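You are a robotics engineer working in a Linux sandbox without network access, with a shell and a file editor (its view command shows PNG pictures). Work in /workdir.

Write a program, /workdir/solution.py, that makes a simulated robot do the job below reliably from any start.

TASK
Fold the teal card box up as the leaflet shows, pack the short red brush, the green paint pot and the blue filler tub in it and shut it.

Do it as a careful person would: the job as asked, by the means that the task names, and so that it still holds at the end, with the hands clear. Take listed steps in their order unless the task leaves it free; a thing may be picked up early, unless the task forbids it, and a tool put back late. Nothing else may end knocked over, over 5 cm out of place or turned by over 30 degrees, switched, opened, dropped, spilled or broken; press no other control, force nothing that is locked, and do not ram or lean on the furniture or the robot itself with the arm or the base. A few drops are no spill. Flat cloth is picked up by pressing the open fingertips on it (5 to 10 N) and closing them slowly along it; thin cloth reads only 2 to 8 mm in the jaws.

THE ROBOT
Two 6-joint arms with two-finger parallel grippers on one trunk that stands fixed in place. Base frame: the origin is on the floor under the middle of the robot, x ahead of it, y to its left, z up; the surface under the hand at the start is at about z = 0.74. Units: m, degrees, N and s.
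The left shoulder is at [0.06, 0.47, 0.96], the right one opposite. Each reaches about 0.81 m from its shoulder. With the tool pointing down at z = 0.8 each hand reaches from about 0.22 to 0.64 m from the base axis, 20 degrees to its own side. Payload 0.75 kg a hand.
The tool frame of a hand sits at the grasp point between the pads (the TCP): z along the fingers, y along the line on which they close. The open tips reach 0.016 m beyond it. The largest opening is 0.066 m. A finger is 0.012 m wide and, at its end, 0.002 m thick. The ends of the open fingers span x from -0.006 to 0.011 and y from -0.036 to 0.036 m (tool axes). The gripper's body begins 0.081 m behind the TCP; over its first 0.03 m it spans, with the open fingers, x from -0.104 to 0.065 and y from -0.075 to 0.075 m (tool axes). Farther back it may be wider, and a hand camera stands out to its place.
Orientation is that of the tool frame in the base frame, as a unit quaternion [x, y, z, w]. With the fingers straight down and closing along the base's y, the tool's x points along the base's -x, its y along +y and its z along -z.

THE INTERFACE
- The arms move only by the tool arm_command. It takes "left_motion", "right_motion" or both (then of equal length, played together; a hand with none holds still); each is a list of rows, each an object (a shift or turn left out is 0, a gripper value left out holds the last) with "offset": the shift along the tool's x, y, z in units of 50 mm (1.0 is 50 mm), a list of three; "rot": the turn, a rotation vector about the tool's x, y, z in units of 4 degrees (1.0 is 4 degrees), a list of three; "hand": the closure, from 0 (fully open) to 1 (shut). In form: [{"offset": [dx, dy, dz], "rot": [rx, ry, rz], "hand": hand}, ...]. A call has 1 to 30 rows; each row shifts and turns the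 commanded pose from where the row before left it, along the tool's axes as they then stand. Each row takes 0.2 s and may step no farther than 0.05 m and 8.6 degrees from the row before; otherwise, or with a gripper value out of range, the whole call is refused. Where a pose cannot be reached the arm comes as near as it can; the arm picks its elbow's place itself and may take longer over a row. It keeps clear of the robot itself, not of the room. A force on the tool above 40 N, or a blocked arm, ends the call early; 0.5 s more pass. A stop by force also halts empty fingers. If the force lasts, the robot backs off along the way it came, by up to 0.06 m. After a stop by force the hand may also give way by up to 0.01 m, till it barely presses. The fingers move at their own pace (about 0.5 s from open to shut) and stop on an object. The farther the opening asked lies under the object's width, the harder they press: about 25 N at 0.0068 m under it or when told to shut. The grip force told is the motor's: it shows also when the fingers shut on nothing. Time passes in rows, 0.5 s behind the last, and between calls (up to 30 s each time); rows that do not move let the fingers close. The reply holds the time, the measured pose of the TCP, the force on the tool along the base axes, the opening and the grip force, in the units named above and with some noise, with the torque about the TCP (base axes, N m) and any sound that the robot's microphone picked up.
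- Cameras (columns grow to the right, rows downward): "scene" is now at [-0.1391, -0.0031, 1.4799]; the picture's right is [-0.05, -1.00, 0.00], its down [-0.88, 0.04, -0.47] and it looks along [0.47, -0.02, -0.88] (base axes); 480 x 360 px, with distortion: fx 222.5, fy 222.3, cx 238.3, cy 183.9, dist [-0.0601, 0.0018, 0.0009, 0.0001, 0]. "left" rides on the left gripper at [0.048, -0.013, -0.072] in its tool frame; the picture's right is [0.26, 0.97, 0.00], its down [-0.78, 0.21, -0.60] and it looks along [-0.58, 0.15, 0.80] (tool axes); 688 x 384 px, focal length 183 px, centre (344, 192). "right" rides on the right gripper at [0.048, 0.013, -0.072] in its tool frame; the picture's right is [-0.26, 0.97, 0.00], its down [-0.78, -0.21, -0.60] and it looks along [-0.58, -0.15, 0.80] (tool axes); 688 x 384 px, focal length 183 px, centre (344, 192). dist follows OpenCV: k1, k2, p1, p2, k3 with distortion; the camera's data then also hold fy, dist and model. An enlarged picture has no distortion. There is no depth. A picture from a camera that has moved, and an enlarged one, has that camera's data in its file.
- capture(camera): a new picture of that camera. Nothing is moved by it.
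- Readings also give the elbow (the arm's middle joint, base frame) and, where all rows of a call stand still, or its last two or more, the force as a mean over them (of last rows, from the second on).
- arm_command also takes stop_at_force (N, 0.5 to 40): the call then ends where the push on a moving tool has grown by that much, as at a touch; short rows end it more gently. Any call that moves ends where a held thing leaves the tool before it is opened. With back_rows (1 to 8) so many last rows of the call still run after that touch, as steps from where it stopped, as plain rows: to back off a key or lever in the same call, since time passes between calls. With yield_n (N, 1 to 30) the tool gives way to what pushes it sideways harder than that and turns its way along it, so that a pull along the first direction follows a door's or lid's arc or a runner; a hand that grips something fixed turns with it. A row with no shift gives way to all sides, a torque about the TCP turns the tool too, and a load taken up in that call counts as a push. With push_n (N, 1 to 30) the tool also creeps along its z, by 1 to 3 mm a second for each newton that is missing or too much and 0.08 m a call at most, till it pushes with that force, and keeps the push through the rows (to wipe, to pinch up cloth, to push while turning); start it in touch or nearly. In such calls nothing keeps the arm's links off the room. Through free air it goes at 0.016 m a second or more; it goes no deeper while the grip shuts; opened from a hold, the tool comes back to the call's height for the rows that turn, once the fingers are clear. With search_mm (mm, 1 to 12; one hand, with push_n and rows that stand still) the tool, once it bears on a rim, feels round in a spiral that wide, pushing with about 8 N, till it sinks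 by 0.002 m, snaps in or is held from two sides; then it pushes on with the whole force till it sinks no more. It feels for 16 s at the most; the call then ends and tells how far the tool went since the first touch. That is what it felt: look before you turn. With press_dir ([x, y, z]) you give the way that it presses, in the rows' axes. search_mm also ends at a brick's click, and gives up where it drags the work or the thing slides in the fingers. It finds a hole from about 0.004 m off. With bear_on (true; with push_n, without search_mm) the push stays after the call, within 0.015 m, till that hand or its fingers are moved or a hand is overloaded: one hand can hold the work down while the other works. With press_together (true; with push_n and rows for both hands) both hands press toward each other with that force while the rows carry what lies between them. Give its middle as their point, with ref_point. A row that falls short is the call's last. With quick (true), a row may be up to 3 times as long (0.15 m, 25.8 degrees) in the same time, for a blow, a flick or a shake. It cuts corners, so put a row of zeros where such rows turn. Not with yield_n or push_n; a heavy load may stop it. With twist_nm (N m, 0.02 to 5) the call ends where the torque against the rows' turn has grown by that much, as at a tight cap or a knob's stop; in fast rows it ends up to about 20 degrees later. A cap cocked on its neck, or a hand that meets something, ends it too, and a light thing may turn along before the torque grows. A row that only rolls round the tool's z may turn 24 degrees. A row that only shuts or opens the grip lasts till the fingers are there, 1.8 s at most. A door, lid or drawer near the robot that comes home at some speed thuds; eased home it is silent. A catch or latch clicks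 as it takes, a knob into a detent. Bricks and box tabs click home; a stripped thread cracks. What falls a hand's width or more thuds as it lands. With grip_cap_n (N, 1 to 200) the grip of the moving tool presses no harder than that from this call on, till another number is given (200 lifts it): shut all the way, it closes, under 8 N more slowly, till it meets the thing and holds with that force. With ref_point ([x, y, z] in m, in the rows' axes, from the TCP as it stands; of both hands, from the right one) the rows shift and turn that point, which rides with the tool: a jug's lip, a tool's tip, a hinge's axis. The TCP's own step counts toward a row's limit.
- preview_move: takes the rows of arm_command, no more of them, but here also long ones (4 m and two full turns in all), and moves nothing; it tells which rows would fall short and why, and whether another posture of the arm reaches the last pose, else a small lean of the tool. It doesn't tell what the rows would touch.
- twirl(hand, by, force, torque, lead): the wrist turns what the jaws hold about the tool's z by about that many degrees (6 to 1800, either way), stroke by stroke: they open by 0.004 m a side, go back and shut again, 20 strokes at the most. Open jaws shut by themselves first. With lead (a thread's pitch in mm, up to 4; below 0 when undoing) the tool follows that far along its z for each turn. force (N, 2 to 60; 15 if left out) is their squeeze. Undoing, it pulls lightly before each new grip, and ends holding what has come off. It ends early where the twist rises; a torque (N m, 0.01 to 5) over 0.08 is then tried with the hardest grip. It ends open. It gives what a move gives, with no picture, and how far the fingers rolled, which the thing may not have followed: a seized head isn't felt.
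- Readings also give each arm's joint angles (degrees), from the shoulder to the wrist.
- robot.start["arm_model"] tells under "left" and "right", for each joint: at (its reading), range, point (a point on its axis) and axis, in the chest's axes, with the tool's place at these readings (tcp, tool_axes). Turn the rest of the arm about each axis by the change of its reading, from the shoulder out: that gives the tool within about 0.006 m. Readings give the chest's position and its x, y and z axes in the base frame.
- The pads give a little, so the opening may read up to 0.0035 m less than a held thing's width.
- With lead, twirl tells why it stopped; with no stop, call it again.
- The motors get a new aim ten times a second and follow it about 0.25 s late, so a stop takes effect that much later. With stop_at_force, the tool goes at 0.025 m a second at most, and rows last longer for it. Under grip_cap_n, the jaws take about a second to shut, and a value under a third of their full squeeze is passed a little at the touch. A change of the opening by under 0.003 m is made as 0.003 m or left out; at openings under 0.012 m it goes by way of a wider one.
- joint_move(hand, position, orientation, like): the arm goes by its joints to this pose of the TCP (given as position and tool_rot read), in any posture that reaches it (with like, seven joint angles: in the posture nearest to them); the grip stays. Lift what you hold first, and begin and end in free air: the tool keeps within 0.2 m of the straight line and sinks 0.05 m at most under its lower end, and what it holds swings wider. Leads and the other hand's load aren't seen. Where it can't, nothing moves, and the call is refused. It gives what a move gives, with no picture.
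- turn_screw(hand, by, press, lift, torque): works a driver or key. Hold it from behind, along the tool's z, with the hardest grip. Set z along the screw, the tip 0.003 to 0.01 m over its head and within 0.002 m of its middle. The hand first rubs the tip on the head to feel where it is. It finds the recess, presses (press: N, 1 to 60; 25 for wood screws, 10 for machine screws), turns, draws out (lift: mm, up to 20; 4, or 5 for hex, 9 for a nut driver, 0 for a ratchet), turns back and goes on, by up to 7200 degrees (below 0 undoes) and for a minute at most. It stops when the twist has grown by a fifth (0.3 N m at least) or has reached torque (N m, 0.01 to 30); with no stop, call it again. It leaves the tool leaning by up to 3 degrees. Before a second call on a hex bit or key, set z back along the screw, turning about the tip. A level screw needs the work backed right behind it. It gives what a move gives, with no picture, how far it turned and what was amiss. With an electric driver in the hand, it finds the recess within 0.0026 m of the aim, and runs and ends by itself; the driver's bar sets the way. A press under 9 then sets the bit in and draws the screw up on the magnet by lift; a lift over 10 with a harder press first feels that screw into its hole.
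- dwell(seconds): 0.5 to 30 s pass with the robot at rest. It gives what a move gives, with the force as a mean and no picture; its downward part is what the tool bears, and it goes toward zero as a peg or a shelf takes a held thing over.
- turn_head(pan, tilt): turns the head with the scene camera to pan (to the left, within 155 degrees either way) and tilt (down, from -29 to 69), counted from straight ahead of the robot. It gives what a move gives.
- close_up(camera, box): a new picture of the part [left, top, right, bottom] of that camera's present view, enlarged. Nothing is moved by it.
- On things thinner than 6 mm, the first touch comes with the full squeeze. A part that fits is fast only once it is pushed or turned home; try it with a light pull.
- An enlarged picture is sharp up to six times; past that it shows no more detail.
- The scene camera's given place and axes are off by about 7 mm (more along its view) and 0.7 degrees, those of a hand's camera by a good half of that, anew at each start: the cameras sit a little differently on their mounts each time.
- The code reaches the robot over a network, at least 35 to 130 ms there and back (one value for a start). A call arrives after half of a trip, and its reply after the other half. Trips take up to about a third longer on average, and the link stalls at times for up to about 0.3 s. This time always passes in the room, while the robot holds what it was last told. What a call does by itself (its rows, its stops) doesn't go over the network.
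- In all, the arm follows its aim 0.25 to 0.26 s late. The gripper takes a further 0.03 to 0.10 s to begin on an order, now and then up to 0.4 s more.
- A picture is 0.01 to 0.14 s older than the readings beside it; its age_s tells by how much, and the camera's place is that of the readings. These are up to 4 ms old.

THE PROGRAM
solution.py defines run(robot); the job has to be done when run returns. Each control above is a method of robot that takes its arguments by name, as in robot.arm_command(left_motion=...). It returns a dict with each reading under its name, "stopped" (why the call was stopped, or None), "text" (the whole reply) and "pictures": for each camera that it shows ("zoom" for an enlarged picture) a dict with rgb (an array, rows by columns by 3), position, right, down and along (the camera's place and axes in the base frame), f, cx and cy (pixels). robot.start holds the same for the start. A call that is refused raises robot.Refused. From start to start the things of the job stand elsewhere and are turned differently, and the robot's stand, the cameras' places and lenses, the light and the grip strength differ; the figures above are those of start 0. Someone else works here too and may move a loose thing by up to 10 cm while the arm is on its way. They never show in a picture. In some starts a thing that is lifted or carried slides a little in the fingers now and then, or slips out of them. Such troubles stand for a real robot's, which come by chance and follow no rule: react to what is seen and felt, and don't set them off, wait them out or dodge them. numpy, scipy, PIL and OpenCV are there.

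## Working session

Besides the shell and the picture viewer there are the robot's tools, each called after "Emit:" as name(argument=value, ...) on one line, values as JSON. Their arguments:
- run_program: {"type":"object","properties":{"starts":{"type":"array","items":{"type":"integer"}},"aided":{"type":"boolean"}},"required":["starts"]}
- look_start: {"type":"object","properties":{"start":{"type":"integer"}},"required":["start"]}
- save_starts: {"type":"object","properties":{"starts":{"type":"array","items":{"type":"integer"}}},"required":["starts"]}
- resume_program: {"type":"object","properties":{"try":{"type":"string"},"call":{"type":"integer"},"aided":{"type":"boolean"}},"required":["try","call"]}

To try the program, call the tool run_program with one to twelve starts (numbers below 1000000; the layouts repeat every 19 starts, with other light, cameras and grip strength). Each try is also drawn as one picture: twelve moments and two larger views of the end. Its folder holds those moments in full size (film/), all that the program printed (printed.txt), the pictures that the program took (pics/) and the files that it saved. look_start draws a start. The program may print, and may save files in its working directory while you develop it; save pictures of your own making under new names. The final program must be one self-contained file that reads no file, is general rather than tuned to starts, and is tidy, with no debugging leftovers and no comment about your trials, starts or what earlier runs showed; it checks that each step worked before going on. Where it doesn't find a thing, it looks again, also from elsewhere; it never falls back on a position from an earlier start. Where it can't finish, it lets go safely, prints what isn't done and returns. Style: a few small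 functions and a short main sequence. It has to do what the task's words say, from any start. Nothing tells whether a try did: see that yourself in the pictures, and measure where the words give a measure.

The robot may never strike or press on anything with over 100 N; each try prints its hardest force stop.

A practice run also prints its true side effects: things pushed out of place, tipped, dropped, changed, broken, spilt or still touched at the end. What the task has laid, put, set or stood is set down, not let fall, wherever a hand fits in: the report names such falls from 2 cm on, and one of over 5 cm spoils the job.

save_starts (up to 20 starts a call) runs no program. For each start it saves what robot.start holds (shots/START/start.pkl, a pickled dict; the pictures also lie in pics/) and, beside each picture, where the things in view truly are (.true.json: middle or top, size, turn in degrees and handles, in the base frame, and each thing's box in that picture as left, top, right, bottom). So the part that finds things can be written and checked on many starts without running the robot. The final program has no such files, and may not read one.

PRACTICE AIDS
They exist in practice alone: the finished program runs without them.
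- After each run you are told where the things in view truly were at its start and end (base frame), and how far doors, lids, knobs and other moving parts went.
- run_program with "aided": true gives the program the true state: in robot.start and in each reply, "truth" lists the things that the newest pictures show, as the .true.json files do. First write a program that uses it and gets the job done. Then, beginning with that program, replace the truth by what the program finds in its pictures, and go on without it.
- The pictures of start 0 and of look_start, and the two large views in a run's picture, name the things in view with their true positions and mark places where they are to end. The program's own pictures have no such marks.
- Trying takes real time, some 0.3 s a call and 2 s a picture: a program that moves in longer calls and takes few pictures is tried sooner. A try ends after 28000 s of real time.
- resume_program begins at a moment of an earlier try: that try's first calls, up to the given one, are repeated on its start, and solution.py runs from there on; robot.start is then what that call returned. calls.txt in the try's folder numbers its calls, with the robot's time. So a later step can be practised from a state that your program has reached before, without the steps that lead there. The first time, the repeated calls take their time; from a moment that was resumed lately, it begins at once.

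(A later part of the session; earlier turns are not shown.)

Emit:
run_program(starts=[79,81,82,89,90,91,92,93,94,62], aided=true)

```text
start 79: the program ran to its end; ended at 307 s after 173 calls; force stops 1, the hardest at 40 N; side effects: none; picture: runs/062_start79/film.png
truly, at the start (base frame, m): teal card box middle [0.482, -0.206, 0.741], turned 152.0 degrees; short red brush middle [0.455, 0.165, 0.748], turned 23.0 degrees; teal card box inside top [0.481, -0.207, 0.743], turned 152.0 degrees; green paint pot middle [0.558, 0.084, 0.757], turned 127.0 degrees; blue filler tub middle [0.55, 0.297, 0.754], turned -21.0 degrees; teal card box right side middle [0.385, -0.155, 0.741], turned to 0.0 degrees (shut 90.0, open 0.0); teal card box right front ear middle [0.437, -0.056, 0.741], turned to -0.0 degrees (shut 90.0, open 0.0); teal card box right back ear middle [0.335, -0.252, 0.741], turned to 0.0 degrees (shut 90.0, open 0.0); teal card box front wall middle [0.533, -0.109, 0.741], turned to -0.0 degrees (shut 90.0, open 0.0); teal card box back wall middle [0.431, -0.303, 0.741], turned to -0.0 degrees (shut 90.0, open 0.0); teal card box wall top middle [0.545, -0.086, 0.741], turned to -0.0 degrees (shut 90.0, open 0.0); teal card box right lid wing middle [0.293, -0.351, 0.741], turned to 0.0 degrees (shut 90.0, open 0.0); teal card box inner wall middle [0.556, -0.064, 0.741], turned to 0.0 degrees (shut 90.0, open 0.0); teal card box lid middle [0.383, -0.395, 0.741], turned to 0.0 degrees (shut 90.0, open 0.0); teal card box left side middle [0.578, -0.257, 0.741], turned to 0.0 degrees (shut 90.0, open 0.0); leaflet middle [0.743, 0.087, 0.873], turned -82.0 degrees
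truly, at the end (base frame, m): teal card box middle [0.395, -0.071, 0.741], turned 171.0 degrees; short red brush middle [0.432, 0.253, 0.748], turned 0.0 degrees; teal card box inside top [0.395, -0.073, 0.743], turned 171.0 degrees; green paint pot middle [0.344, 0.255, 0.757], turned 127.0 degrees; blue filler tub middle [0.55, 0.297, 0.754], turned -21.0 degrees; teal card box lid flap middle [0.349, -0.38, 0.742], turned to 0.4 degrees (shut 90.0, open 0.0); teal card box lid middle [0.364, -0.282, 0.741], turned to -0.0 degrees (shut 90.0, open 0.0); teal card box right lid wing middle [0.265, -0.27, 0.742], turned to 0.2 degrees (shut 90.0, open 0.0); teal card box left lid wing middle [0.461, -0.3, 0.742], turned to 0.4 degrees (shut 90.0, open 0.0); teal card box back wall middle [0.379, -0.179, 0.741], turned to 0.0 degrees (shut 90.0, open 0.0); teal card box right back ear middle [0.272, -0.162, 0.742], turned to 0.6 degrees (shut 90.0, open 0.0); teal card box left back ear middle [0.475, -0.192, 0.763], turned to -16.5 degrees (shut 90.0, open 0.0); teal card box inner wall middle [0.419, 0.088, 0.742], turned to 0.0 degrees (shut 90.0, open 0.0); teal card box right front ear middle [0.304, 0.056, 0.742], turned to 0.3 degrees (shut 90.0, open 0.0); teal card box right side middle [0.287, -0.055, 0.742], turned to 1.2 degrees (shut 90.0, open 0.0); teal card box wall top middle [0.415, 0.063, 0.742], turned to 0.6 degrees (shut 90.0, open 0.0)
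truly, parts that move: teal card box right side turns from 90 (shut) to 0 (open) degrees: 0 at the start, 0 to 1.2 on the way, 1.2 at the end; teal card box right front ear turns from 90 (shut) to 0 (open) degrees: -0 at the start, -0 to 0.3 on the way, 0.3 at the end; teal card box right back ear turns from 90 (shut) to 0 (open) degrees: 0 at the start, 0 to 0.6 on the way, 0.6 at the end; teal card box front wall turns from 90 (shut) to 0 (open) degrees: -0 at the start, -0 to 0.4 on the way, 0.4 at the end; teal card box back wall turns from 90 (shut) to 0 (open) degrees: -0 at the start, -0.1 to 0.2 on the way, 0 at the end; teal card box wall top turns from 90 (shut) to 0 (open) degrees: -0 at the start, -0 to 1.2 on the way, 0.6 at the end; teal card box right lid wing turns from 90 (shut) to 0 (open) degrees: 0 at the start, 0 to 0.2 on the way, 0.2 at the end; teal card box inner wall turns from 90 (shut) to 0 (open) degrees: 0 at the start, 0 to 0 on the way, 0 at the end

start 81: the program ran to its end; ended at 1042 s after 510 calls; force stops 1, the hardest at 40 N; side effects: none; picture: runs/062_start81/film.png
truly, at the start (base frame, m): teal card box middle [0.285, -0.249, 0.741], turned 161.0 degrees; short red brush middle [0.331, 0.039, 0.748], turned 95.0 degrees; teal card box inside top [0.285, -0.25, 0.743], turned 161.0 degrees; green paint pot middle [0.342, 0.218, 0.757], turned 57.0 degrees; blue filler tub middle [0.415, 0.049, 0.754], turned 125.0 degrees; teal card box left side middle [0.388, -0.284, 0.741], turned to 0.0 degrees (shut 90.0, open 0.0); teal card box left front ear middle [0.425, -0.179, 0.741], turned to -0.0 degrees (shut 90.0, open 0.0); teal card box left back ear middle [0.353, -0.387, 0.741],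 turned to 0.0 degrees (shut 90.0, open 0.0); teal card box front wall middle [0.321, -0.145, 0.741], turned to -0.0 degrees (shut 90.0, open 0.0); teal card box back wall middle [0.25, -0.352, 0.741], turned to -0.0 degrees (shut 90.0, open 0.0); teal card box wall top middle [0.329, -0.121, 0.741], turned to -0.0 degrees (shut 90.0, open 0.0); teal card box inner wall middle [0.338, -0.097, 0.741], turned to 0.0 degrees (shut 90.0, open 0.0); teal card box left lid wing middle [0.308, -0.485, 0.741], turned to 0.0 degrees (shut 90.0, open 0.0); teal card box right front ear middle [0.219, -0.107, 0.741], turned to -0.0 degrees (shut 90.0, open 0.0); teal card box lid middle [0.216, -0.45, 0.741], turned to 0.0 degrees (shut 90.0, open 0.0); leaflet middle [0.576, -0.53, 0.873], turned 90.0 degrees
truly, at the end (base frame, m): teal card box middle [0.369, 0.086, 0.741], turned 164.0 degrees; short red brush middle [0.375, 0.259, 0.748], turned 179.0 degrees; teal card box inside top [0.368, 0.084, 0.743], turned 164.0 degrees; green paint pot middle [0.277, 0.26, 0.757], turned 57.0 degrees; blue filler tub middle [0.471, 0.245, 0.754], turned 125.0 degrees; teal card box lid flap middle [0.281, -0.214, 0.742], turned to 1.2 degrees (shut 90.0, open 0.0); teal card box right front ear middle [0.336, 0.182, 0.765], turned to 89.6 degrees (shut 90.0, open 0.0); teal card box wall top middle [0.392, 0.166, 0.787], turned to 81.8 degrees (shut 90.0, open 0.0); teal card box front wall middle [0.393, 0.169, 0.764], turned to 89.4 degrees (shut 90.0, open 0.0); teal card box inner wall middle [0.391, 0.162, 0.765], turned to 97.2 degrees (shut 90.0, open 0.0); leaflet middle [0.581, -0.53, 0.873], turned 89.0 degrees; teal card box left front ear middle [0.447, 0.15, 0.764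], turned to 89.6 degrees (shut 90.0, open 0.0); teal card box right side middle [0.285, 0.11, 0.764], turned to 88.7 degrees (shut 90.0, open 0.0); teal card box left lid wing middle [0.404, -0.149, 0.742], turned to 0.7 degrees (shut 90.0, open 0.0); teal card box lid middle [0.309, -0.119, 0.741], turned to 0.0 degrees (shut 90.0, open 0.0); teal card box right lid wing middle [0.213, -0.094, 0.742], turned to 0.9 degrees (shut 90.0, open 0.0)
truly, parts that move: teal card box left side turns from 90 (shut) to 0 (open) degrees: 0 at the start, 0 to 154.8 on the way, 90.2 at the end; teal card box left front ear turns from 90 (shut) to 0 (open) degrees: -0 at the start, -58.9 to 148.9 on the way, 89.6 at the end; teal card box left back ear turns from 90 (shut) to 0 (open) degrees: 0 at the start, -58.8 to 151.6 on the way, 89.2 at the end; teal card box front wall turns from 90 (shut) to 0 (open) degrees: -0 at the start, -0.1 to 90.1 on the way, 89.4 at the end; teal card box back wall turns from 90 (shut) to 0 (open) degrees: -0 at the start, -0.4 to 0.5 on the way, -0 at the end; teal card box wall top turns from 90 (shut) to 0 (open) degrees: -0 at the start, -0 to 98.2 on the way, 81.8 at the end; teal card box inner wall turns from 90 (shut) to 0 (open) degrees: 0 at the start, 0 to 103.3 on the way, 97.2 at the end; teal card box left lid wing turns from 90 (shut) to 0 (open) degrees: 0 at the start, 0 to 14 on the way, 0.7 at the end

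start 82: the program ran to its end; ended at 1034 s after 499 calls; force stops 0; side effects: none; picture: runs/062_start82/film.png
truly, at the start (base frame, m): teal card box middle [0.381, -0.209, 0.741], turned -172.0 degrees; short red brush middle [0.418, 0.025, 0.748], turned -34.0 degrees; teal card box inside top [0.382, -0.21, 0.743], turned -172.0 degrees; green paint pot middle [0.315, 0.193, 0.757], turned 33.0 degrees; blue filler tub middle [0.469, 0.218, 0.754], turned -37.0 degrees; teal card box left back ear middle [0.504, -0.301, 0.741], turned to 0.0 degrees (shut 90.0, open 0.0); teal card box back wall middle [0.396, -0.317, 0.741], turned to -0.0 degrees (shut 90.0, open 0.0); teal card box left side middle [0.489, -0.194, 0.741], turned to 0.0 degrees (shut 90.0, open 0.0); teal card box left lid wing middle [0.51, -0.409, 0.741], turned to 0.0 degrees (shut 90.0, open 0.0); teal card box lid middle [0.411, -0.42, 0.741], turned to 0.0 degrees (shut 90.0, open 0.0); teal card box right back ear middle [0.288, -0.331, 0.741], turned to 0.0 degrees (shut 90.0, open 0.0); teal card box right side middle [0.273, -0.224, 0.741], turned to 0.0 degrees (shut 90.0, open 0.0); teal card box front wall middle [0.366, -0.1, 0.741], turned to -0.0 degrees (shut 90.0, open 0.0); teal card box left front ear middle [0.474, -0.083, 0.741], turned to -0.0 degrees (shut 90.0, open 0.0); teal card box inner wall middle [0.359, -0.05, 0.741], turned to 0.0 degrees (shut 90.0, open 0.0); teal card box wall top middle [0.363, -0.075, 0.741], turned to -0.0 degrees (shut 90.0, open 0.0)
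truly, at the end (base frame, m): teal card box middle [0.34, -0.011, 0.741], turned 171.0 degrees; green paint pot middle [0.309, 0.006, 0.76], turned 27.0 degrees; blue filler tub middle [0.376, -0.004, 0.757], turned -82.0 degrees; teal card box back wall middle [0.326, -0.096, 0.764], turned to 90.5 degrees (shut 90.0, open 0.0); teal card box right back ear middle [0.266, -0.083, 0.764], turned to 90.0 degrees (shut 90.0, open 0.0); teal card box wall top middle [0.354, 0.071, 0.787], turned to 81.5 degrees (shut 90.0, open 0.0); teal card box front wall middle [0.354, 0.075, 0.764], turned to 89.4 degrees (shut 90.0, open 0.0); teal card box inner wall middle [0.353, 0.068, 0.765], turned to 97.4 degrees (shut 90.0, open 0.0); teal card box lid flap middle [0.352, 0.064, 0.765], turned to 89.6 degrees (shut 90.0, open 0.0); leaflet middle [0.676, -0.48, 0.873], turned 90.0 degrees; teal card box lid middle [0.339, -0.016, 0.785], turned to 90.8 degrees (shut 90.0, open 0.0); teal card box left lid wing middle [0.422, -0.026, 0.767], turned to 87.5 degrees (shut 90.0, open 0.0)
truly, parts that move: teal card box left back ear turns from 90 (shut) to 0 (open) degrees: 0 at the start, -34.2 to 150.9 on the way, 90 at the end; teal card box back wall turns from 90 (shut) to 0 (open) degrees: -0 at the start, -0.4 to 90.6 on the way, 90.5 at the end; teal card box left side turns from 90 (shut) to 0 (open) degrees: 0 at the start, 0 to 148.1 on the way, 89.2 at the end; teal card box left lid wing turns from 90 (shut) to 0 (open) degrees: 0 at the start, 0 to 114.5 on the way, 87.5 at the end; teal card box lid turns from 90 (shut) to 0 (open) degrees: 0 at the start, -0.6 to 90.8 on the way, 90.8 at the end; teal card box right back ear turns from 90 (shut) to 0 (open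) degrees: 0 at the start, -27.9 to 145.8 on the way, 90 at the end; teal card box right side turns from 90 (shut) to 0 (open) degrees: 0 at the start, 0 to 146.4 on the way, 88.8 at the end; teal card box front wall turns from 90 (shut) to 0 (open) degrees: -0 at the start, -0.1 to 90.5 on the way, 89.4 at the end

start 89: the program ran to its end; ended at 841 s after 430 calls; force stops 3, the hardest at 40 N; side effects: none; picture: runs/062_start89/film.png
truly, at the start (base frame, m): teal card box middle [0.373, -0.129, 0.741], turned 176.0 degrees; short red brush middle [0.351, 0.24, 0.748], turned -40.0 degrees; teal card box inside top [0.373, -0.13, 0.743], turned 176.0 degrees; green paint pot middle [0.451, 0.106, 0.757], turned -49.0 degrees; blue filler tub middle [0.454, 0.214, 0.754], turned 169.0 degrees; teal card box right side middle [0.264, -0.122, 0.741], turned to 0.0 degrees (shut 90.0, open 0.0); teal card box right front ear middle [0.271, -0.01, 0.741], turned to -0.0 degrees (shut 90.0, open 0.0); teal card box front wall middle [0.379, -0.02, 0.741], turned to -0.0 degrees (shut 90.0, open 0.0); teal card box wall top middle [0.381, 0.006, 0.741], turned to -0.0 degrees (shut 90.0, open 0.0); teal card box inner wall middle [0.383, 0.032, 0.741], turned to 0.0 degrees (shut 90.0, open 0.0); leaflet middle [0.628, 0.066, 0.873], turned -84.0 degrees; teal card box right back ear middle [0.257, -0.23, 0.741], turned to 0.0 degrees (shut 90.0, open 0.0); teal card box back wall middle [0.366, -0.238, 0.741], turned to -0.0 degrees (shut 90.0, open 0.0); teal card box left side middle [0.482, -0.135, 0.741], turned to 0.0 degrees (shut 90.0, open 0.0); teal card box left front ear middle [0.488, -0.024, 0.741], turned to -0.0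 degrees (shut 90.0, open 0.0); teal card box left back ear middle [0.475, -0.244, 0.741], turned to 0.0 degrees (shut 90.0, open 0.0)
truly, at the end (base frame, m): teal card box middle [0.357, 0.096, 0.742], turned 169.0 degrees; short red brush middle [0.362, 0.268, 0.748], turned 1.0 degrees; teal card box inside top [0.356, 0.095, 0.743], turned 169.0 degrees; green paint pot middle [0.273, 0.263, 0.757], turned -49.0 degrees; blue filler tub middle [0.457, 0.27, 0.754], turned 169.0 degrees; teal card box lid flap middle [0.295, -0.21, 0.742], turned to 0.9 degrees (shut 90.0, open 0.0); teal card box right front ear middle [0.316, 0.19, 0.765], turned to 89.6 degrees (shut 90.0, open 0.0); teal card box wall top middle [0.373, 0.178, 0.787], turned to 82.0 degrees (shut 90.0, open 0.0); teal card box front wall middle [0.374, 0.181, 0.764], turned to 89.4 degrees (shut 90.0, open 0.0); teal card box inner wall middle [0.372, 0.174, 0.765], turned to 97.0 degrees (shut 90.0, open 0.0); teal card box left front ear middle [0.43, 0.167, 0.764], turned to 89.6 degrees (shut 90.0, open 0.0); leaflet middle [0.626, -0.43, 0.873], turned 90.0 degrees; teal card box right side middle [0.271, 0.113, 0.764], turned to 88.8 degrees (shut 90.0, open 0.0); teal card box left lid wing middle [0.412, -0.135, 0.742], turned to 0.2 degrees (shut 90.0, open 0.0); teal card box lid middle [0.315, -0.113, 0.741], turned to 0.2 degrees (shut 90.0, open 0.0); teal card box right lid wing middle [0.217, -0.096, 0.742], turned to 1.3 degrees (shut 90.0, open 0.0)
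truly, parts that move: teal card box right side turns from 90 (shut) to 0 (open) degrees: 0 at the start, 0 to 146.3 on the way, 88.8 at the end; teal card box right front ear turns from 90 (shut) to 0 (open) degrees: -0 at the start, -27.9 to 150.3 on the way, 89.6 at the end; teal card box front wall turns from 90 (shut) to 0 (open) degrees: -0 at the start, -0 to 90.5 on the way, 89.4 at the end; teal card box wall top turns from 90 (shut) to 0 (open) degrees: -0 at the start, -0 to 98.6 on the way, 82 at the end; teal card box inner wall turns from 90 (shut) to 0 (open) degrees: 0 at the start, 0 to 108.6 on the way, 97 at the end; teal card box right back ear turns from 90 (shut) to 0 (open) degrees: 0 at the start, -27.9 to 150.1 on the way, 88.1 at the end; teal card box back wall turns from 90 (shut) to 0 (open) degrees: -0 at the start, -0.5 to 0.3 on the way, -0.2 at the end; teal card box left side turns from 90 (shut) to 0 (open) degrees: 0 at the start, 0 to 157.8 on the way, 90.3 at the end

start 90: the program ran to its end; ended at 106 s after 83 calls; force stops 0; side effects: none; picture: runs/062_start90/film.png
truly, at the start (base frame, m): teal card box middle [0.42, -0.146, 0.741], turned 179.0 degrees; short red brush middle [0.347, 0.243, 0.748], turned 152.0 degrees; teal card box inside top [0.42, -0.148, 0.743], turned 179.0 degrees; green paint pot middle [0.54, 0.153, 0.757], turned 14.0 degrees; blue filler tub middle [0.32, 0.125, 0.754], turned -90.0 degrees; teal card box right side middle [0.311, -0.144, 0.741], turned to 0.0 degrees (shut 90.0, open 0.0); teal card box back wall middle [0.418, -0.255, 0.741], turned to -0.0 degrees (shut 90.0, open 0.0); teal card box right back ear middle [0.309, -0.253, 0.741], turned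 to 0.0 degrees (shut 90.0, open 0.0); teal card box front wall middle [0.422, -0.037, 0.741], turned to -0.0 degrees (shut 90.0, open 0.0); teal card box left side middle [0.529, -0.148, 0.741], turned to 0.0 degrees (shut 90.0, open 0.0); teal card box right front ear middle [0.313, -0.033, 0.741], turned to -0.0 degrees (shut 90.0, open 0.0); teal card box left back ear middle [0.527, -0.257, 0.741], turned to 0.0 degrees (shut 90.0, open 0.0); teal card box wall top middle [0.422, -0.011, 0.741], turned to -0.0 degrees (shut 90.0, open 0.0); teal card box lid middle [0.416, -0.359, 0.741], turned to 0.0 degrees (shut 90.0, open 0.0); teal card box right lid wing middle [0.317, -0.361, 0.741], turned to 0.0 degrees (shut 90.0, open 0.0); teal card box inner wall middle [0.422, 0.014, 0.741], turned to 0.0 degrees (shut 90.0, open 0.0)
truly, at the end (base frame, m): teal card box middle [0.42, -0.146, 0.741], turned 179.0 degrees; short red brush middle [0.347, 0.243, 0.748], turned 152.0 degrees; teal card box inside top [0.42, -0.148, 0.743], turned 179.0 degrees; green paint pot middle [0.54, 0.153, 0.757], turned 14.0 degrees; blue filler tub middle [0.32, 0.125, 0.754], turned -90.0 degrees; teal card box right lid wing middle [0.317, -0.361, 0.741], turned to 0.0 degrees (shut 90.0, open 0.0); teal card box lid flap middle [0.414, -0.459, 0.741], turned to 0.0 degrees (shut 90.0, open 0.0); teal card box lid middle [0.416, -0.359, 0.741], turned to 0.0 degrees (shut 90.0, open 0.0); teal card box right back ear middle [0.309, -0.253, 0.741], turned to 0.0 degrees (shut 90.0, open 0.0); teal card box back wall middle [0.418, -0.255, 0.741], turned to -0.0 degrees (shut 90.0, open 0.0); teal card box left lid wing middle [0.515, -0.364, 0.741], turned to 0.0 degrees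 (shut 90.0, open 0.0); teal card box right side middle [0.311, -0.144, 0.741], turned to 0.0 degrees (shut 90.0, open 0.0); teal card box left back ear middle [0.527, -0.257, 0.741], turned to 0.0 degrees (shut 90.0, open 0.0); leaflet middle [0.676, -0.38, 0.873], turned 90.0 degrees; teal card box left side middle [0.529, -0.148, 0.741], turned to 0.0 degrees (shut 90.0, open 0.0); teal card box right front ear middle [0.313, -0.033, 0.741], turned to -0.0 degrees (shut 90.0, open 0.0)
truly, parts that move: teal card box right side turns from 90 (shut) to 0 (open) degrees: 0 at the start, 0 to 0 on the way, 0 at the end; teal card box back wall turns from 90 (shut) to 0 (open) degrees: -0 at the start, -0 to -0 on the way, -0 at the end; teal card box right back ear turns from 90 (shut) to 0 (open) degrees: 0 at the start, 0 to 0 on the way, 0 at the end; teal card box front wall turns from 90 (shut) to 0 (open) degrees: -0 at the start, -0 to -0 on the way, -0 at the end; teal card box left side turns from 90 (shut) to 0 (open) degrees: 0 at the start, 0 to 0 on the way, 0 at the end; teal card box right front ear turns from 90 (shut) to 0 (open) degrees: -0 at the start, -0 to -0 on the way, -0 at the end; teal card box left back ear turns from 90 (shut) to 0 (open) degrees: 0 at the start, 0 to 0 on the way, 0 at the end; teal card box wall top turns from 90 (shut) to 0 (open) degrees: -0 at the start, -0 to -0 on the way, -0 at the end

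start 91: the program ran to its end; ended at 970 s after 481 calls; force stops 0; side effects: none; picture: runs/062_start91/film.png
truly, at the start (base frame, m): teal card box middle [0.304, -0.222, 0.741], turned -180.0 degrees; short red brush middle [0.445, 0.223, 0.748], turned -140.0 degrees; teal card box inside top [0.304, -0.224, 0.743], turned -180.0 degrees; green paint pot middle [0.389, 0.054, 0.757], turned -138.0 degrees; blue filler tub middle [0.291, 0.141, 0.754], turned -22.0 degrees; teal card box left side middle [0.413, -0.221, 0.741], turned to 0.0 degrees (shut 90.0, open 0.0); teal card box left front ear middle [0.412, -0.109, 0.741], turned to -0.0 degrees (shut 90.0, open 0.0); teal card box inner wall middle [0.302, -0.062, 0.741], turned to 0.0 degrees (shut 90.0, open 0.0); teal card box front wall middle [0.303, -0.113, 0.741], turned to -0.0 degrees (shut 90.0, open 0.0); teal card box wall top middle [0.302, -0.087, 0.741], turned to -0.0 degrees (shut 90.0, open 0.0); teal card box left back ear middle [0.413, -0.33, 0.741], turned to 0.0 degrees (shut 90.0, open 0.0); teal card box back wall middle [0.304, -0.331, 0.741], turned to -0.0 degrees (shut 90.0, open 0.0); teal card box right side middle [0.194, -0.223, 0.741], turned to 0.0 degrees (shut 90.0, open 0.0); leaflet middle [0.658, 0.019, 0.873], turned -93.0 degrees; teal card box right back ear middle [0.196, -0.332, 0.741], turned to 0.0 degrees (shut 90.0, open 0.0); teal card box left lid wing middle [0.405, -0.438, 0.741], turned to 0.0 degrees (shut 90.0, open 0.0)
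truly, at the end (base frame, m): teal card box middle [0.342, -0.007, 0.741], turned 170.0 degrees; short red brush middle [0.334, -0.051, 0.751], turned 169.0 degrees; teal card box inside top [0.342, -0.009, 0.743], turned 170.0 degrees; green paint pot middle [0.313, 0.016, 0.76], turned -148.0 degrees; leaflet middle [0.626, -0.48, 0.873], turned 90.0 degrees; teal card box back wall middle [0.327, -0.092, 0.764], turned to 90.5 degrees (shut 90.0, open 0.0); teal card box wall top middle [0.357, 0.075, 0.787], turned to 82.0 degrees (shut 90.0, open 0.0); teal card box right back ear middle [0.267, -0.078, 0.764], turned to 90.0 degrees (shut 90.0, open 0.0); teal card box front wall middle [0.358, 0.078, 0.764], turned to 89.4 degrees (shut 90.0, open 0.0); teal card box inner wall middle [0.356, 0.071, 0.765], turned to 97.0 degrees (shut 90.0, open 0.0); teal card box lid flap middle [0.356, 0.068, 0.762], turned to 88.7 degrees (shut 90.0, open 0.0); teal card box lid middle [0.342, -0.012, 0.783], turned to 91.7 degrees (shut 90.0, open 0.0)
truly, parts that move: teal card box left side turns from 90 (shut) to 0 (open) degrees: 0 at the start, 0 to 150.8 on the way, 89.4 at the end; teal card box left front ear turns from 90 (shut) to 0 (open) degrees: -0 at the start, -44.7 to 146.6 on the way, 89.6 at the end; teal card box inner wall turns from 90 (shut) to 0 (open) degrees: 0 at the start, 0 to 107.2 on the way, 97 at the end; teal card box front wall turns from 90 (shut) to 0 (open) degrees: -0 at the start, -0.1 to 90.6 on the way, 89.4 at the end; teal card box wall top turns from 90 (shut) to 0 (open) degrees: -0 at the start, -0 to 98.5 on the way, 82 at the end; teal card box left back ear turns from 90 (shut) to 0 (open) degrees: 0 at the start,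 -44.7 to 147.3 on the way, 90.1 at the end; teal card box back wall turns from 90 (shut) to 0 (open) degrees: -0 at the start, -0.6 to 90.6 on the way, 90.5 at the end; teal card box right side turns from 90 (shut) to 0 (open) degrees: 0 at the start, 0 to 145.2 on the way, 88.8 at the end

start 92: the program ran to its end; ended at 1043 s after 514 calls; force stops 0; side effects: none; picture: runs/062_start92/film.png
truly, at the start (base frame, m): teal card box middle [0.342, -0.238, 0.741], turned 147.0 degrees; short red brush middle [0.292, 0.065, 0.748], turned 132.0 degrees; teal card box inside top [0.341, -0.239, 0.743], turned 147.0 degrees; green paint pot middle [0.444, 0.054, 0.757], turned 99.0 degrees; blue filler tub middle [0.436, 0.201, 0.754], turned -65.0 degrees; teal card box left side middle [0.433, -0.297, 0.741], turned to 0.0 degrees (shut 90.0, open 0.0); teal card box left front ear middle [0.494, -0.204, 0.741], turned to -0.0 degrees (shut 90.0, open 0.0); teal card box front wall middle [0.401, -0.146, 0.741], turned to -0.0 degrees (shut 90.0, open 0.0); teal card box wall top middle [0.415, -0.125, 0.741], turned to -0.0 degrees (shut 90.0, open 0.0); teal card box left back ear middle [0.374, -0.388, 0.741], turned to 0.0 degrees (shut 90.0, open 0.0); teal card box inner wall middle [0.429, -0.103, 0.741], turned to 0.0 degrees (shut 90.0, open 0.0); teal card box back wall middle [0.282, -0.33, 0.741], turned to -0.0 degrees (shut 90.0, open 0.0); teal card box right front ear middle [0.311, -0.085, 0.741], turned to -0.0 degrees (shut 90.0, open 0.0); teal card box right side middle [0.25, -0.179, 0.741], turned to 0.0 degrees (shut 90.0, open 0.0); teal card box left lid wing middle [0.307, -0.474, 0.741], turned to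 0.0 degrees (shut 90.0, open 0.0); leaflet middle [0.644, 0.006, 0.873], turned -85.0 degrees
truly, at the end (base frame, m): teal card box middle [0.338, 0.006, 0.741], turned 171.0 degrees; short red brush middle [0.329, -0.037, 0.751], turned 170.0 degrees; teal card box inside top [0.338, 0.004, 0.743], turned 171.0 degrees; green paint pot middle [0.306, 0.026, 0.76], turned 92.0 degrees; blue filler tub middle [0.373, 0.014, 0.757], turned -74.0 degrees; teal card box wall top middle [0.352, 0.088, 0.787], turned to 81.8 degrees (shut 90.0, open 0.0); leaflet middle [0.626, -0.53, 0.873], turned 90.0 degrees; teal card box front wall middle [0.352, 0.092, 0.764], turned to 89.4 degrees (shut 90.0, open 0.0); teal card box inner wall middle [0.351, 0.085, 0.765], turned to 97.2 degrees (shut 90.0, open 0.0); teal card box lid flap middle [0.351, 0.081, 0.765], turned to 89.8 degrees (shut 90.0, open 0.0); teal card box back wall middle [0.325, -0.079, 0.764], turned to 90.6 degrees (shut 90.0, open 0.0); teal card box right back ear middle [0.265, -0.066, 0.764], turned to 90.8 degrees (shut 90.0, open 0.0); teal card box right side middle [0.253, 0.02, 0.764], turned to 89.2 degrees (shut 90.0, open 0.0); teal card box right lid wing middle [0.256, 0.017, 0.767], turned to 87.5 degrees (shut 90.0, open 0.0); teal card box lid middle [0.338, 0.001, 0.785], turned to 90.6 degrees (shut 90.0, open 0.0)
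truly, parts that move: teal card box left side turns from 90 (shut) to 0 (open) degrees: 0 at the start, 0 to 145.6 on the way, 89.2 at the end; teal card box left front ear turns from 90 (shut) to 0 (open) degrees: -0 at the start, -26.6 to 145 on the way, 89.6 at the end; teal card box front wall turns from 90 (shut) to 0 (open) degrees: -0 at the start, -0 to 90.5 on the way, 89.4 at the end; teal card box wall top turns from 90 (shut) to 0 (open) degrees: -0 at the start, -0 to 98.4 on the way, 81.8 at the end; teal card box left back ear turns from 90 (shut) to 0 (open) degrees: 0 at the start, -26.6 to 149.2 on the way, 90.8 at the end; teal card box inner wall turns from 90 (shut) to 0 (open) degrees: 0 at the start, 0 to 106.3 on the way, 97.2 at the end; teal card box back wall turns from 90 (shut) to 0 (open) degrees: -0 at the start, -0.4 to 90.6 on the way, 90.6 at the end; teal card box right front ear turns from 90 (shut) to 0 (open) degrees: -0 at the start, -39.9 to 149.3 on the way, 89.6 at the end

start 93: the program ran to its end; ended at 984 s after 477 calls; force stops 0; side effects: none; picture: runs/062_start93/film.png
truly, at the start (base frame, m): teal card box middle [0.345, -0.006, 0.741], turned 164.0 degrees; short red brush middle [0.398, 0.197, 0.749], turned -150.0 degrees; teal card box inside top [0.345, -0.008, 0.743], turned 164.0 degrees; green paint pot middle [0.378, 0.315, 0.757], turned 104.0 degrees; blue filler tub middle [0.299, 0.372, 0.754], turned -104.0 degrees; teal card box back wall middle [0.316, -0.111, 0.741], turned to -0.0 degrees (shut 90.0, open 0.0); teal card box left side middle [0.451, -0.036, 0.741], turned to 0.0 degrees (shut 90.0, open 0.0); leaflet middle [0.592, 0.241, 0.873], turned -86.0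 degrees; teal card box right side middle [0.24, 0.023, 0.741], turned to 0.0 degrees (shut 90.0, open 0.0); teal card box left back ear middle [0.421, -0.14, 0.741], turned to 0.0 degrees (shut 90.0, open 0.0); teal card box front wall middle [0.375, 0.099, 0.741], turned to -0.0 degrees (shut 90.0, open 0.0); teal card box right back ear middle [0.211, -0.081, 0.741], turned to 0.0 degrees (shut 90.0, open 0.0); teal card box wall top middle [0.382, 0.124, 0.741], turned to -0.0 degrees (shut 90.0, open 0.0); teal card box left front ear middle [0.48, 0.072, 0.741], turned to 0.0 degrees (shut 90.0, open 0.0); teal card box right front ear middle [0.27, 0.131, 0.741], turned to 0.0 degrees (shut 90.0, open 0.0); teal card box inner wall middle [0.389, 0.149, 0.741], turned to -0.0 degrees (shut 90.0, open 0.0)
truly, at the end (base frame, m): teal card box middle [0.347, -0.001, 0.741], turned 169.0 degrees; teal card box inside top [0.347, -0.003, 0.743], turned 169.0 degrees; green paint pot middle [0.315, 0.021, 0.76], turned 92.0 degrees; leaflet middle [0.591, -0.33, 0.873], turned 87.0 degrees; leaflet middle [0.592, 0.241, 0.873], turned -86.0 degrees; teal card box back wall middle [0.331, -0.086, 0.764], turned to 90.5 degrees (shut 90.0, open 0.0); teal card box wall top middle [0.363, 0.081, 0.787], turned to 82.9 degrees (shut 90.0, open 0.0); teal card box front wall middle [0.364, 0.084, 0.764], turned to 89.4 degrees (shut 90.0, open 0.0); teal card box right back ear middle [0.271, -0.071, 0.764], turned to 90.0 degrees (shut 90.0, open 0.0); teal card box inner wall middle [0.362, 0.077, 0.765], turned to 96.1 degrees (shut 90.0, open 0.0); teal card box lid flap middle [0.362, 0.074, 0.762], turned to 88.6 degrees (shut 90.0, open 0.0); teal card box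 lid middle [0.346, -0.005, 0.783], turned to 91.8 degrees (shut 90.0, open 0.0); teal card box right side middle [0.262, 0.016, 0.764], turned to 89.7 degrees (shut 90.0, open 0.0); teal card box right lid wing middle [0.266, 0.013, 0.766], turned to 87.6 degrees (shut 90.0, open 0.0)
truly, parts that move: teal card box back wall turns from 90 (shut) to 0 (open) degrees: -0 at the start, -0.3 to 90.6 on the way, 90.5 at the end; teal card box left side turns from 90 (shut) to 0 (open) degrees: 0 at the start, 0 to 152.6 on the way, 89.7 at the end; teal card box right side turns from 90 (shut) to 0 (open) degrees: 0 at the start, 0 to 151.4 on the way, 89.7 at the end; teal card box left back ear turns from 90 (shut) to 0 (open) degrees: 0 at the start, -50.8 to 151.9 on the way, 90.1 at the end; teal card box front wall turns from 90 (shut) to 0 (open) degrees: -0 at the start, -0.1 to 90.6 on the way, 89.4 at the end; teal card box right back ear turns from 90 (shut) to 0 (open) degrees: 0 at the start, -47.4 to 147.7 on the way, 90 at the end; teal card box wall top turns from 90 (shut) to 0 (open) degrees: -0 at the start, -0 to 98.4 on the way, 82.9 at the end; teal card box left front ear turns from 90 (shut) to 0 (open) degrees: 0 at the start, -50.9 to 148.7 on the way, 89.6 at the end

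start 94: the program ran to its end; ended at 923 s after 454 calls; force stops 0; side effects: none; picture: runs/062_start94/film.png
truly, at the start (base frame, m): teal card box middle [0.347, -0.2, 0.741], turned -166.0 degrees; short red brush middle [0.348, 0.285, 0.748], turned -93.0 degrees; teal card box inside top [0.348, -0.201, 0.743], turned -166.0 degrees; green paint pot middle [0.447, 0.266, 0.757], turned 2.0 degrees; blue filler tub middle [0.388, 0.102, 0.754], turned 6.0 degrees; teal card box front wall middle [0.322, -0.093, 0.741], turned to -0.0 degrees (shut 90.0, open 0.0); teal card box wall top middle [0.315, -0.068, 0.741], turned to -0.0 degrees (shut 90.0, open 0.0); teal card box inner wall middle [0.309, -0.044, 0.741], turned to 0.0 degrees (shut 90.0, open 0.0); teal card box left front ear middle [0.427, -0.065, 0.741], turned to -0.0 degrees (shut 90.0, open 0.0); teal card box right front ear middle [0.215, -0.117, 0.741], turned to -0.0 degrees (shut 90.0, open 0.0); teal card box left side middle [0.453, -0.174, 0.741], turned to 0.0 degrees (shut 90.0, open 0.0); teal card box right side middle [0.241, -0.225, 0.741], turned to 0.0 degrees (shut 90.0, open 0.0); teal card box back wall middle [0.373, -0.306, 0.741], turned to -0.0 degrees (shut 90.0, open 0.0); teal card box left back ear middle [0.479, -0.28, 0.741], turned to 0.0 degrees (shut 90.0, open 0.0); teal card box right back ear middle [0.267, -0.331, 0.741], turned to 0.0 degrees (shut 90.0, open 0.0); leaflet middle [0.633, 0.082, 0.873], turned -88.0 degrees
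truly, at the end (base frame, m): teal card box middle [0.335, 0.011, 0.741], turned 170.0 degrees; teal card box inside top [0.335, 0.01, 0.743], turned 170.0 degrees; green paint pot middle [0.301, 0.035, 0.76], turned -9.0 degrees; leaflet middle [0.626, -0.43, 0.873], turned 90.0 degrees; teal card box wall top middle [0.35, 0.093, 0.787], turned to 83.4 degrees (shut 90.0, open 0.0); teal card box front wall middle [0.351, 0.097, 0.764], turned to 89.4 degrees (shut 90.0, open 0.0); teal card box inner wall middle [0.35, 0.09, 0.765], turned to 95.6 degrees (shut 90.0, open 0.0); teal card box lid flap middle [0.349, 0.086, 0.762], turned to 88.7 degrees (shut 90.0, open 0.0); teal card box back wall middle [0.319, -0.074, 0.764], turned to 90.5 degrees (shut 90.0, open 0.0); teal card box right back ear middle [0.26, -0.059, 0.764], turned to 90.0 degrees (shut 90.0, open 0.0); teal card box right side middle [0.25, 0.027, 0.764], turned to 89.3 degrees (shut 90.0, open 0.0); teal card box right lid wing middle [0.253, 0.024, 0.766], turned to 87.6 degrees (shut 90.0, open 0.0); teal card box lid middle [0.334, 0.007, 0.783], turned to 91.7 degrees (shut 90.0, open 0.0)
truly, parts that move: teal card box front wall turns from 90 (shut) to 0 (open) degrees: -0 at the start, -0.1 to 90.6 on the way, 89.4 at the end; teal card box wall top turns from 90 (shut) to 0 (open) degrees: -0 at the start, -0 to 98.5 on the way, 83.4 at the end; teal card box inner wall turns from 90 (shut) to 0 (open) degrees: 0 at the start, 0 to 107.5 on the way, 95.6 at the end; teal card box left front ear turns from 90 (shut) to 0 (open) degrees: -0 at the start, -70.8 to 150 on the way, 89.6 at the end; teal card box right front ear turns from 90 (shut) to 0 (open) degrees: -0 at the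 start, -36.7 to 149.9 on the way, 89.6 at the end; teal card box left side turns from 90 (shut) to 0 (open) degrees: 0 at the start, 0 to 158.4 on the way, 89.7 at the end; teal card box right side turns from 90 (shut) to 0 (open) degrees: 0 at the start, 0 to 148.6 on the way, 89.3 at the end; teal card box back wall turns from 90 (shut) to 0 (open) degrees: -0 at the start, -0.2 to 90.6 on the way, 90.5 at the end

start 62: the program ran to its end; ended at 971 s after 482 calls; force stops 0; side effects: none; picture: runs/062_start62/film.png
truly, at the start (base frame, m): teal card box middle [0.285, -0.249, 0.741], turned 161.0 degrees; short red brush middle [0.331, 0.039, 0.748], turned 95.0 degrees; teal card box inside top [0.285, -0.25, 0.743], turned 161.0 degrees; green paint pot middle [0.342, 0.218, 0.757], turned 57.0 degrees; blue filler tub middle [0.415, 0.049, 0.754], turned 125.0 degrees; teal card box inner wall middle [0.338, -0.097, 0.741], turned to 0.0 degrees (shut 90.0, open 0.0); teal card box front wall middle [0.321, -0.145, 0.741], turned to -0.0 degrees (shut 90.0, open 0.0); teal card box wall top middle [0.329, -0.121, 0.741], turned to -0.0 degrees (shut 90.0, open 0.0); leaflet middle [0.606, -0.036, 0.873], turned -91.0 degrees; teal card box left front ear middle [0.425, -0.179, 0.741], turned to -0.0 degrees (shut 90.0, open 0.0); teal card box right front ear middle [0.219, -0.107, 0.741], turned to -0.0 degrees (shut 90.0, open 0.0); teal card box left side middle [0.388, -0.284, 0.741], turned to 0.0 degrees (shut 90.0, open 0.0); teal card box right side middle [0.182, -0.213, 0.741], turned to 0.0 degrees (shut 90.0, open 0.0); teal card box back wall middle [0.25, -0.352, 0.741], turned to -0.0 degrees (shut 90.0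, open 0.0); teal card box left back ear middle [0.353, -0.387, 0.741], turned to 0.0 degrees (shut 90.0, open 0.0); teal card box lid middle [0.216, -0.45, 0.741], turned to 0.0 degrees (shut 90.0, open 0.0)
truly, at the end (base frame, m): teal card box middle [0.349, -0.012, 0.741], turned 169.0 degrees; short red brush middle [0.342, -0.053, 0.751], turned 168.0 degrees; teal card box inside top [0.349, -0.014, 0.743], turned 169.0 degrees; green paint pot middle [0.318, 0.011, 0.76], turned 47.0 degrees; leaflet middle [0.577, -0.53, 0.873], turned 90.0 degrees; teal card box back wall middle [0.333, -0.097, 0.764], turned to 90.5 degrees (shut 90.0, open 0.0); teal card box right back ear middle [0.273, -0.082, 0.764], turned to 90.0 degrees (shut 90.0, open 0.0); teal card box wall top middle [0.365, 0.07, 0.787], turned to 83.5 degrees (shut 90.0, open 0.0); teal card box front wall middle [0.366, 0.073, 0.764], turned to 89.4 degrees (shut 90.0, open 0.0); teal card box inner wall middle [0.364, 0.066, 0.765], turned to 95.5 degrees (shut 90.0, open 0.0); teal card box lid flap middle [0.364, 0.063, 0.762], turned to 88.6 degrees (shut 90.0, open 0.0); teal card box lid middle [0.348, -0.017, 0.783], turned to 91.8 degrees (shut 90.0, open 0.0); teal card box left lid wing middle [0.43, -0.03, 0.766], turned to 87.6 degrees (shut 90.0, open 0.0); teal card box left side middle [0.434, -0.029, 0.764], turned to 89.7 degrees (shut 90.0, open 0.0)
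truly, parts that move: teal card box inner wall turns from 90 (shut) to 0 (open) degrees: 0 at the start, 0 to 108.5 on the way, 95.5 at the end; teal card box front wall turns from 90 (shut) to 0 (open) degrees: -0 at the start, -0.1 to 90.6 on the way, 89.4 at the end; teal card box wall top turns from 90 (shut) to 0 (open) degrees: -0 at the start, -0 to 98.4 on the way, 83.5 at the end; teal card box left front ear turns from 90 (shut) to 0 (open) degrees: -0 at the start, -70.6 to 148.6 on the way, 89.6 at the end; teal card box right front ear turns from 90 (shut) to 0 (open) degrees: -0 at the start, -27.9 to 149.4 on the way, 89.6 at the end; teal card box left side turns from 90 (shut) to 0 (open) degrees: 0 at the start, 0 to 158.3 on the way, 89.7 at the end; teal card box right side turns from 90 (shut) to 0 (open) degrees: 0 at the start, 0 to 146.3 on the way, 88.9 at the end; teal card box back wall turns from 90 (shut) to 0 (open) degrees: -0 at the start, -0.7 to 90.6 on the way, 90.5 at the end
```

```bash
cd /workdir; ./sm 062 | sed -E 's/\(([0-9]+)\.[0-9]\) /:/g' | cut -c1-300; grep -v "^TEXT" runs/062_start90/out.txt | cut -c1-170 | head -30
```

```text
#### runs/062_start62
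1: 2(35.4)
    [60] look err [0.7 1.5 0. ] moved [-14.2 -17.5   3.3] 3:fS=96(94) fF=-40(-38) fB=-39(-38);  4:nS=85(87) nF=-13(-13) nB=-12(-13);  5:fF=84(88) nF=84(88);  6:F=48(48);  7:F=90(89);  8:fB=92(90) nB=89(88);  9:fW=66(63);  10:nW=54(58);  11(686.2)
    [361] look err [ 3.2  5.8 -0.4] moved [-0.6  5.  -0. ]
    [365] look err [ 3.4  6.  -0.4] moved [-0.1  0.8  0.1]
    [373] look err [ 3.5  5.7 -0.1] moved [-0.1  1.1  0.3] FL=80(88);  12(755.3)
    [376] look err [3.4 5.9 0. ] moved [-0.  -0.1  0.1]
    [378] look err [3.5 5.7 0.1] moved [-0.  -0.1 -0. ] B=42(41);  13: 14: 15: 16(874.0)
    [450] look err [-6.2 -1.1  0.1] moved [-10.4  -2.2  -0.2] L=84(92) B=102(90);
    ALL DONE box [349.  -12.2  -0.3] [ -0.
    0.3 -10.8] F=89 T=84 I=96 B=90 L=92 FL=89 fS=90? fF=90 fB=90 fW=88?  
#### runs/062_start79
1: 2(36.3)
    [53] look err [-0.3  0.2  0.1] moved [ 33.7 -17.2  -6.6]
    [58] look err [-0.3 -0.2  0. ] moved [21.4 -2.  -6.9] 3:fS=-6(88) fF=12(-17) fB=11(-17);
    folding the far side up: the fingertip slips off the edge fS=-4(83) fF=14(-16) fB=13(-17);
    STOPPED 168 stopped in row 17 (left hand): the force on the tool passed its limit at 40 N (the readings are fr
    folding the far side up: a move fell short: stopped in row 17 (left hand): the force on the tool passed its li fS=-4(83) fF=14(-16) fB=13(-16);
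    <run_path>.Trouble: folding the far side up
    
#### runs/062_start81
1: 2(32.8)
    hand sees green pot None yaw 0.0 nod 0.0
    laying the blank ready: the box has not come along
    laying the blank ready: the box has not come along 3:fS=92(91) fF=-30(-28) fB=-31(-28);  4(478.1)
    [262] look err [ 0.6  1.3 -0.2] moved [-19.4  -1.4   3.8] nS=85(86) nF=-12(-12) nB=-12(-12);  5:fF=85(88) nF=83(86);  6:F=48(48);  7:F=85(89);  8:fB=93(90) nB=91(89);  9(811.7)
    STOPPED 417 stopped in row 2 (left hand): the force on the tool passed its limit at 40 N (the readings are fro
    folding the far wing up: a move fell short: stopped in row 2 (left hand): the force on the tool passed its lim
    [422] look err [ 2.7  0.9 -0.2] moved [15.1  6.5 -2.1] fW=0(1);
    [449] look err [ 2.6  0.8 -0.4] moved [14.5  6.7 -2.6]
    folding the far wing up: the fingertip slips off the edge fW=3(0);
    [486] look err [ 2.   0.9 -0.3] moved [17.3  6.7 -2.6]
    folding the far wing up: the fingertip slips off the edge fW=0(1);
    <run_path>.Trouble: folding the far wing up
    
#### runs/062_start82
1: 2(33.0)
    [56] look err [-0.2  0.6 -0.1] moved [ 17.6 -11.5  -1.9] 3:fS=89(88) fF=-20(-16) fB=-21(-16);  4:nS=86(87) nF=-12(-13) nB=-12(-13);  5:fF=94(86) nF=83(87);  6:F=43(48);  7:F=87(89);  8:fB=91(89) nB=88(86);  9:fW=63(60);  10:nW=60(63);  11:FL=84(86);  12:B=43(42);  13: 14: 15: 16(934.2)
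    [467] look err [-5.7 -3.   0.2] moved [-2.4  1.   0.3] L=95(91) B=90(90);
    ALL DONE box [340.  -11.1  -0.2] [-0.1  0.  -9.3] F=89 T=82 I=97 B=90 L=91 FL=90 fS=89? fF=90 fB=90 fW=88? nS= 
#### runs/062_start89
1: 2(36.2)
    [62] look err [-0.1 -0.1  0. ] moved [18.7 -5.6 -2.8] 3:fS=94(93) fF=-36(-36) fB=-38(-36);  4(219.2)
    STOPPED 159 stopped in row 10 (left hand): the force on the tool passed its limit at 40 N (the readings are fr
    folding the near side up: a move fell short: stopped in row 10 (left hand): the force on the tool passed its l nS=8(11) nF=0(0) nB=5(0);
    folding the near side up: the fingertip slips off the edge nS=40(42) nF=1(0) nB=4(0); nS=87(87) nF=-13(-13) nB=-13(-13);  5:fF=85(88) nF=85(88);  6:F=48(48);  7:F=86(90);  8:fB=92(90) nB=90(89);  9(616.0)
    STOPPED 347 stopped in row 7 (left hand): the force on the tool passed its limit at 40 N (the readings are fro
    folding the far wing up: a move fell short: stopped in row 7 (left hand): the force on the tool passed its lim fW=0(2);
    folding the far wing up: the fingertip slips off the edge
    [393] look err [0.2 0.4 0.1] moved [-11.1 -10.2  -2.1] fW=0(0);
    STOPPED 422 stopped in row 7 (left hand): the force on the tool passed its limit at 40 N (the readings are fro
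    folding the far wing up: a move fell short: stopped in row 7 (left hand): the force on the tool passed its lim fW=3(0);
    <run_path>.Trouble: folding the far wing up
    
#### runs/062_start90
1(5.8)
    <run_path>.Trouble: locating the hands
    
#### runs/062_start91
1: 2: 3:fS=88(89) fF=-24(-21) fB=-22(-21);  4:nS=84(86) nF=-11(-11) nB=-11(-11);  5:fF=84(86) nF=84(87);  6:F=48(48);  7:F=85(89);  8:fB=90(87) nB=93(90);  9:fW=63(62);  10:nW=57(58);  11:FL=83(85);  12:B=42(42);  13: 14: 15: 16:L=94(92) B=90(90);
    ALL DONE box [342.2  -7.2  -0.3] [  0.
    0.3 -10.3] F=89 T=82 I=97 B=90 L=92 FL=89 fS=89? fF=90 fB=90 fW=88?  
#### runs/062_start92
1: 2(31.9)
    [59] look err [0.8 1.4 0. ] moved [-13.7 -14.1   2.6]
    [64] look err [ 0.7 -0.  -0. ] moved [18.5 -1.9 -6.7] 3:fS=88(86) fF=-15(-12) fB=-12(-12);  4:nS=88(89) nF=-20(-19) nB=-19(-19);  5:fF=85(86) nF=86(88);  6:F=48(48);  7:F=86(89);  8:fB=90(88) nB=89(88);  9(542.6)
    [284] look err [ 1.7  1.2 -0.4] moved [16.3  6.5  0.6] fW=62(59);  10:nW=57(61);  11(714.3)
    folding the flap up: the fingertip slips off the edge FL=38(43); FL=80(82);  12:B=43(42);  13: 14: 15: 16:L=94(91) B=90(91);
    ALL DONE box [338.4   5.9  -0.3] [-0.   0.2 -9. ] F=89 T=82 I=97 B=91 L=91? FL=90 fS=89? fF=90 fB=91 fW=88? nS 
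#### runs/062_start93
1: 2: 3:fS=92(90) fF=-25(-23) fB=-26(-23);  4:nS=89(90) nF=-24(-24) nB=-23(-24);  5:fF=86(88) nF=85(88);  6:F=48(48);  7:F=87(90);  8:fB=91(90) nB=89(88);  9:fW=63(60);  10(598.7)
    [312] look err [ 1.5  0.3 -0.4] moved [-17.2   0.4   4.2] nW=62(64);  11:FL=85(86);  12:B=42(42);  13: 14: 15: 16:L=91(92) B=93(90);
    ALL DONE box [347.4  -1.1  -0.3] [ -0.1  -0.3 -10.9] F=89 T=83 I=96 B=90 L=92? FL=89 fS=90? fF=90 fB=90 fW=88? 
#### runs/062_start94

    [6] look err [ 0.  0. -0.] moved [-2.1 17.   0.3] 1: 2: 3:fS=95(94) fF=-38(-37) fB=-40(-37);  4:nS=88(88) nF=-17(-18) nB=-17(-18);  5:fF=86(89) nF=85(88);  6:F=46(49);  7:F=86(89);  8:fB=92(90) nB=90(88);  9:fW=63(60);  10:nW=60(62);  11:FL=84(86);  12:B=42(42);  13: 14: 15: 16:L=94(92) B=90(90)
    ALL DONE box [335.   11.2  -0.3] [ -0.
    0.2 -10.5] F=89 T=83 I=96 B=90 L=92? FL=89 fS=90? fF=90 fB=90 fW=88? 
correction [-6.3 -4.9  2.9 -0.3  0.4 -0. ] edges 258.0 455.0
== 1 locating the hands t 5.8
right mount [-5.5  0.7  3.4] [  -1.5   -2.9    1.9    2.5   -2.6   76.2   80.  -239.5]
right view 148 [12.6  9.6  3.1 -0.6  1.6  0.8] [ 1.2 -0.4  0.6 -0.   0.6  0. ]
right mount [-2.9  3.5 -1.4] [-0.3  0.3  1.   3.  -1.2 -1.3  0.5 -0.3]
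right view 273 [-0.2 -3.5 -3.  -0.   0.9  0. ] [ 0.7  0.  -0.  -0.   0.2 -0. ]
right error [ 0.1  0.2 -0.3 -0.4  1.7  0.2 15.6  6.3  1.7 -0.1  0.2  0. ]
left mount [  6.2  -0.4 -11.9] [   0.7   19.7   -2.1 -217.5   -0.8    2.    23.3  -40.1]
left view FAILED
left mount [ 0.7 -1.2 -6.8] [   0.3    0.2   -0.7    1.7   -0.8   -0.2   94.8 -126. ]
left view FAILED
left mount [ 0.4 -1.1 -6.2] [  -1.2    0.2   51.3 -200.4    0.6   -0.    -1.1    3. ]
left view FAILED
left mount [-0.8  1.2 -0.5] [ -27.2    2.1    1.2  -99.2   -0.8    7.2  212.4 -133.8]
left view FAILED
left mount [ 1.  -1.9 -7.9] [-11.9  23.1   4.5 -34.7   0.6  -0.9  -0.5   0.8]
left view FAILED
left error [0. 0. 0. 0. 0. 0. 0. 0. 0. 0. 0. 0.]
recentred [-7.8 -3.2] edges 250.2 451.8 [-5.3 -3.7  0. ]
DROPPED view [np.float64(1.2114033688323975), np.float64(0.553727552445841), np.float64(14.076475032555043)]
right view 123 [  8.9   3.  -10.    1.4  -1.2   1.9] [  8.9   3.  -10.    1.4  -1.2   1.9]
right error [ 0.1  0.2 -0.1 -0.4  1.7  0.2  8.9  3.4  2.  -0.1  0.2  0. ]
left mount [ 1.  -1.3 -6.5] [   0.3    3.3   -0.7 -229.3   -0.8    2.6   45.2  -67.1]
left view FAILED
left mount [ 0.7 -1.2 -6.8] [   0.4    0.2   -0.9    2.7   -0.8   -0.2   73.8 -126.1]
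left view FAILED
left mount [-2.7  1.6 -0.7] [  2.5  79.9 -28.6  -4.5   1.5  -3.1  -1.8   2.2]
left view FAILED
left mount [-0.3 -1.4 -6.1] [   0.5   -2.7   -0.3    0.3 -123.5  138.7    2.    -0.3]
left view FAILED
```

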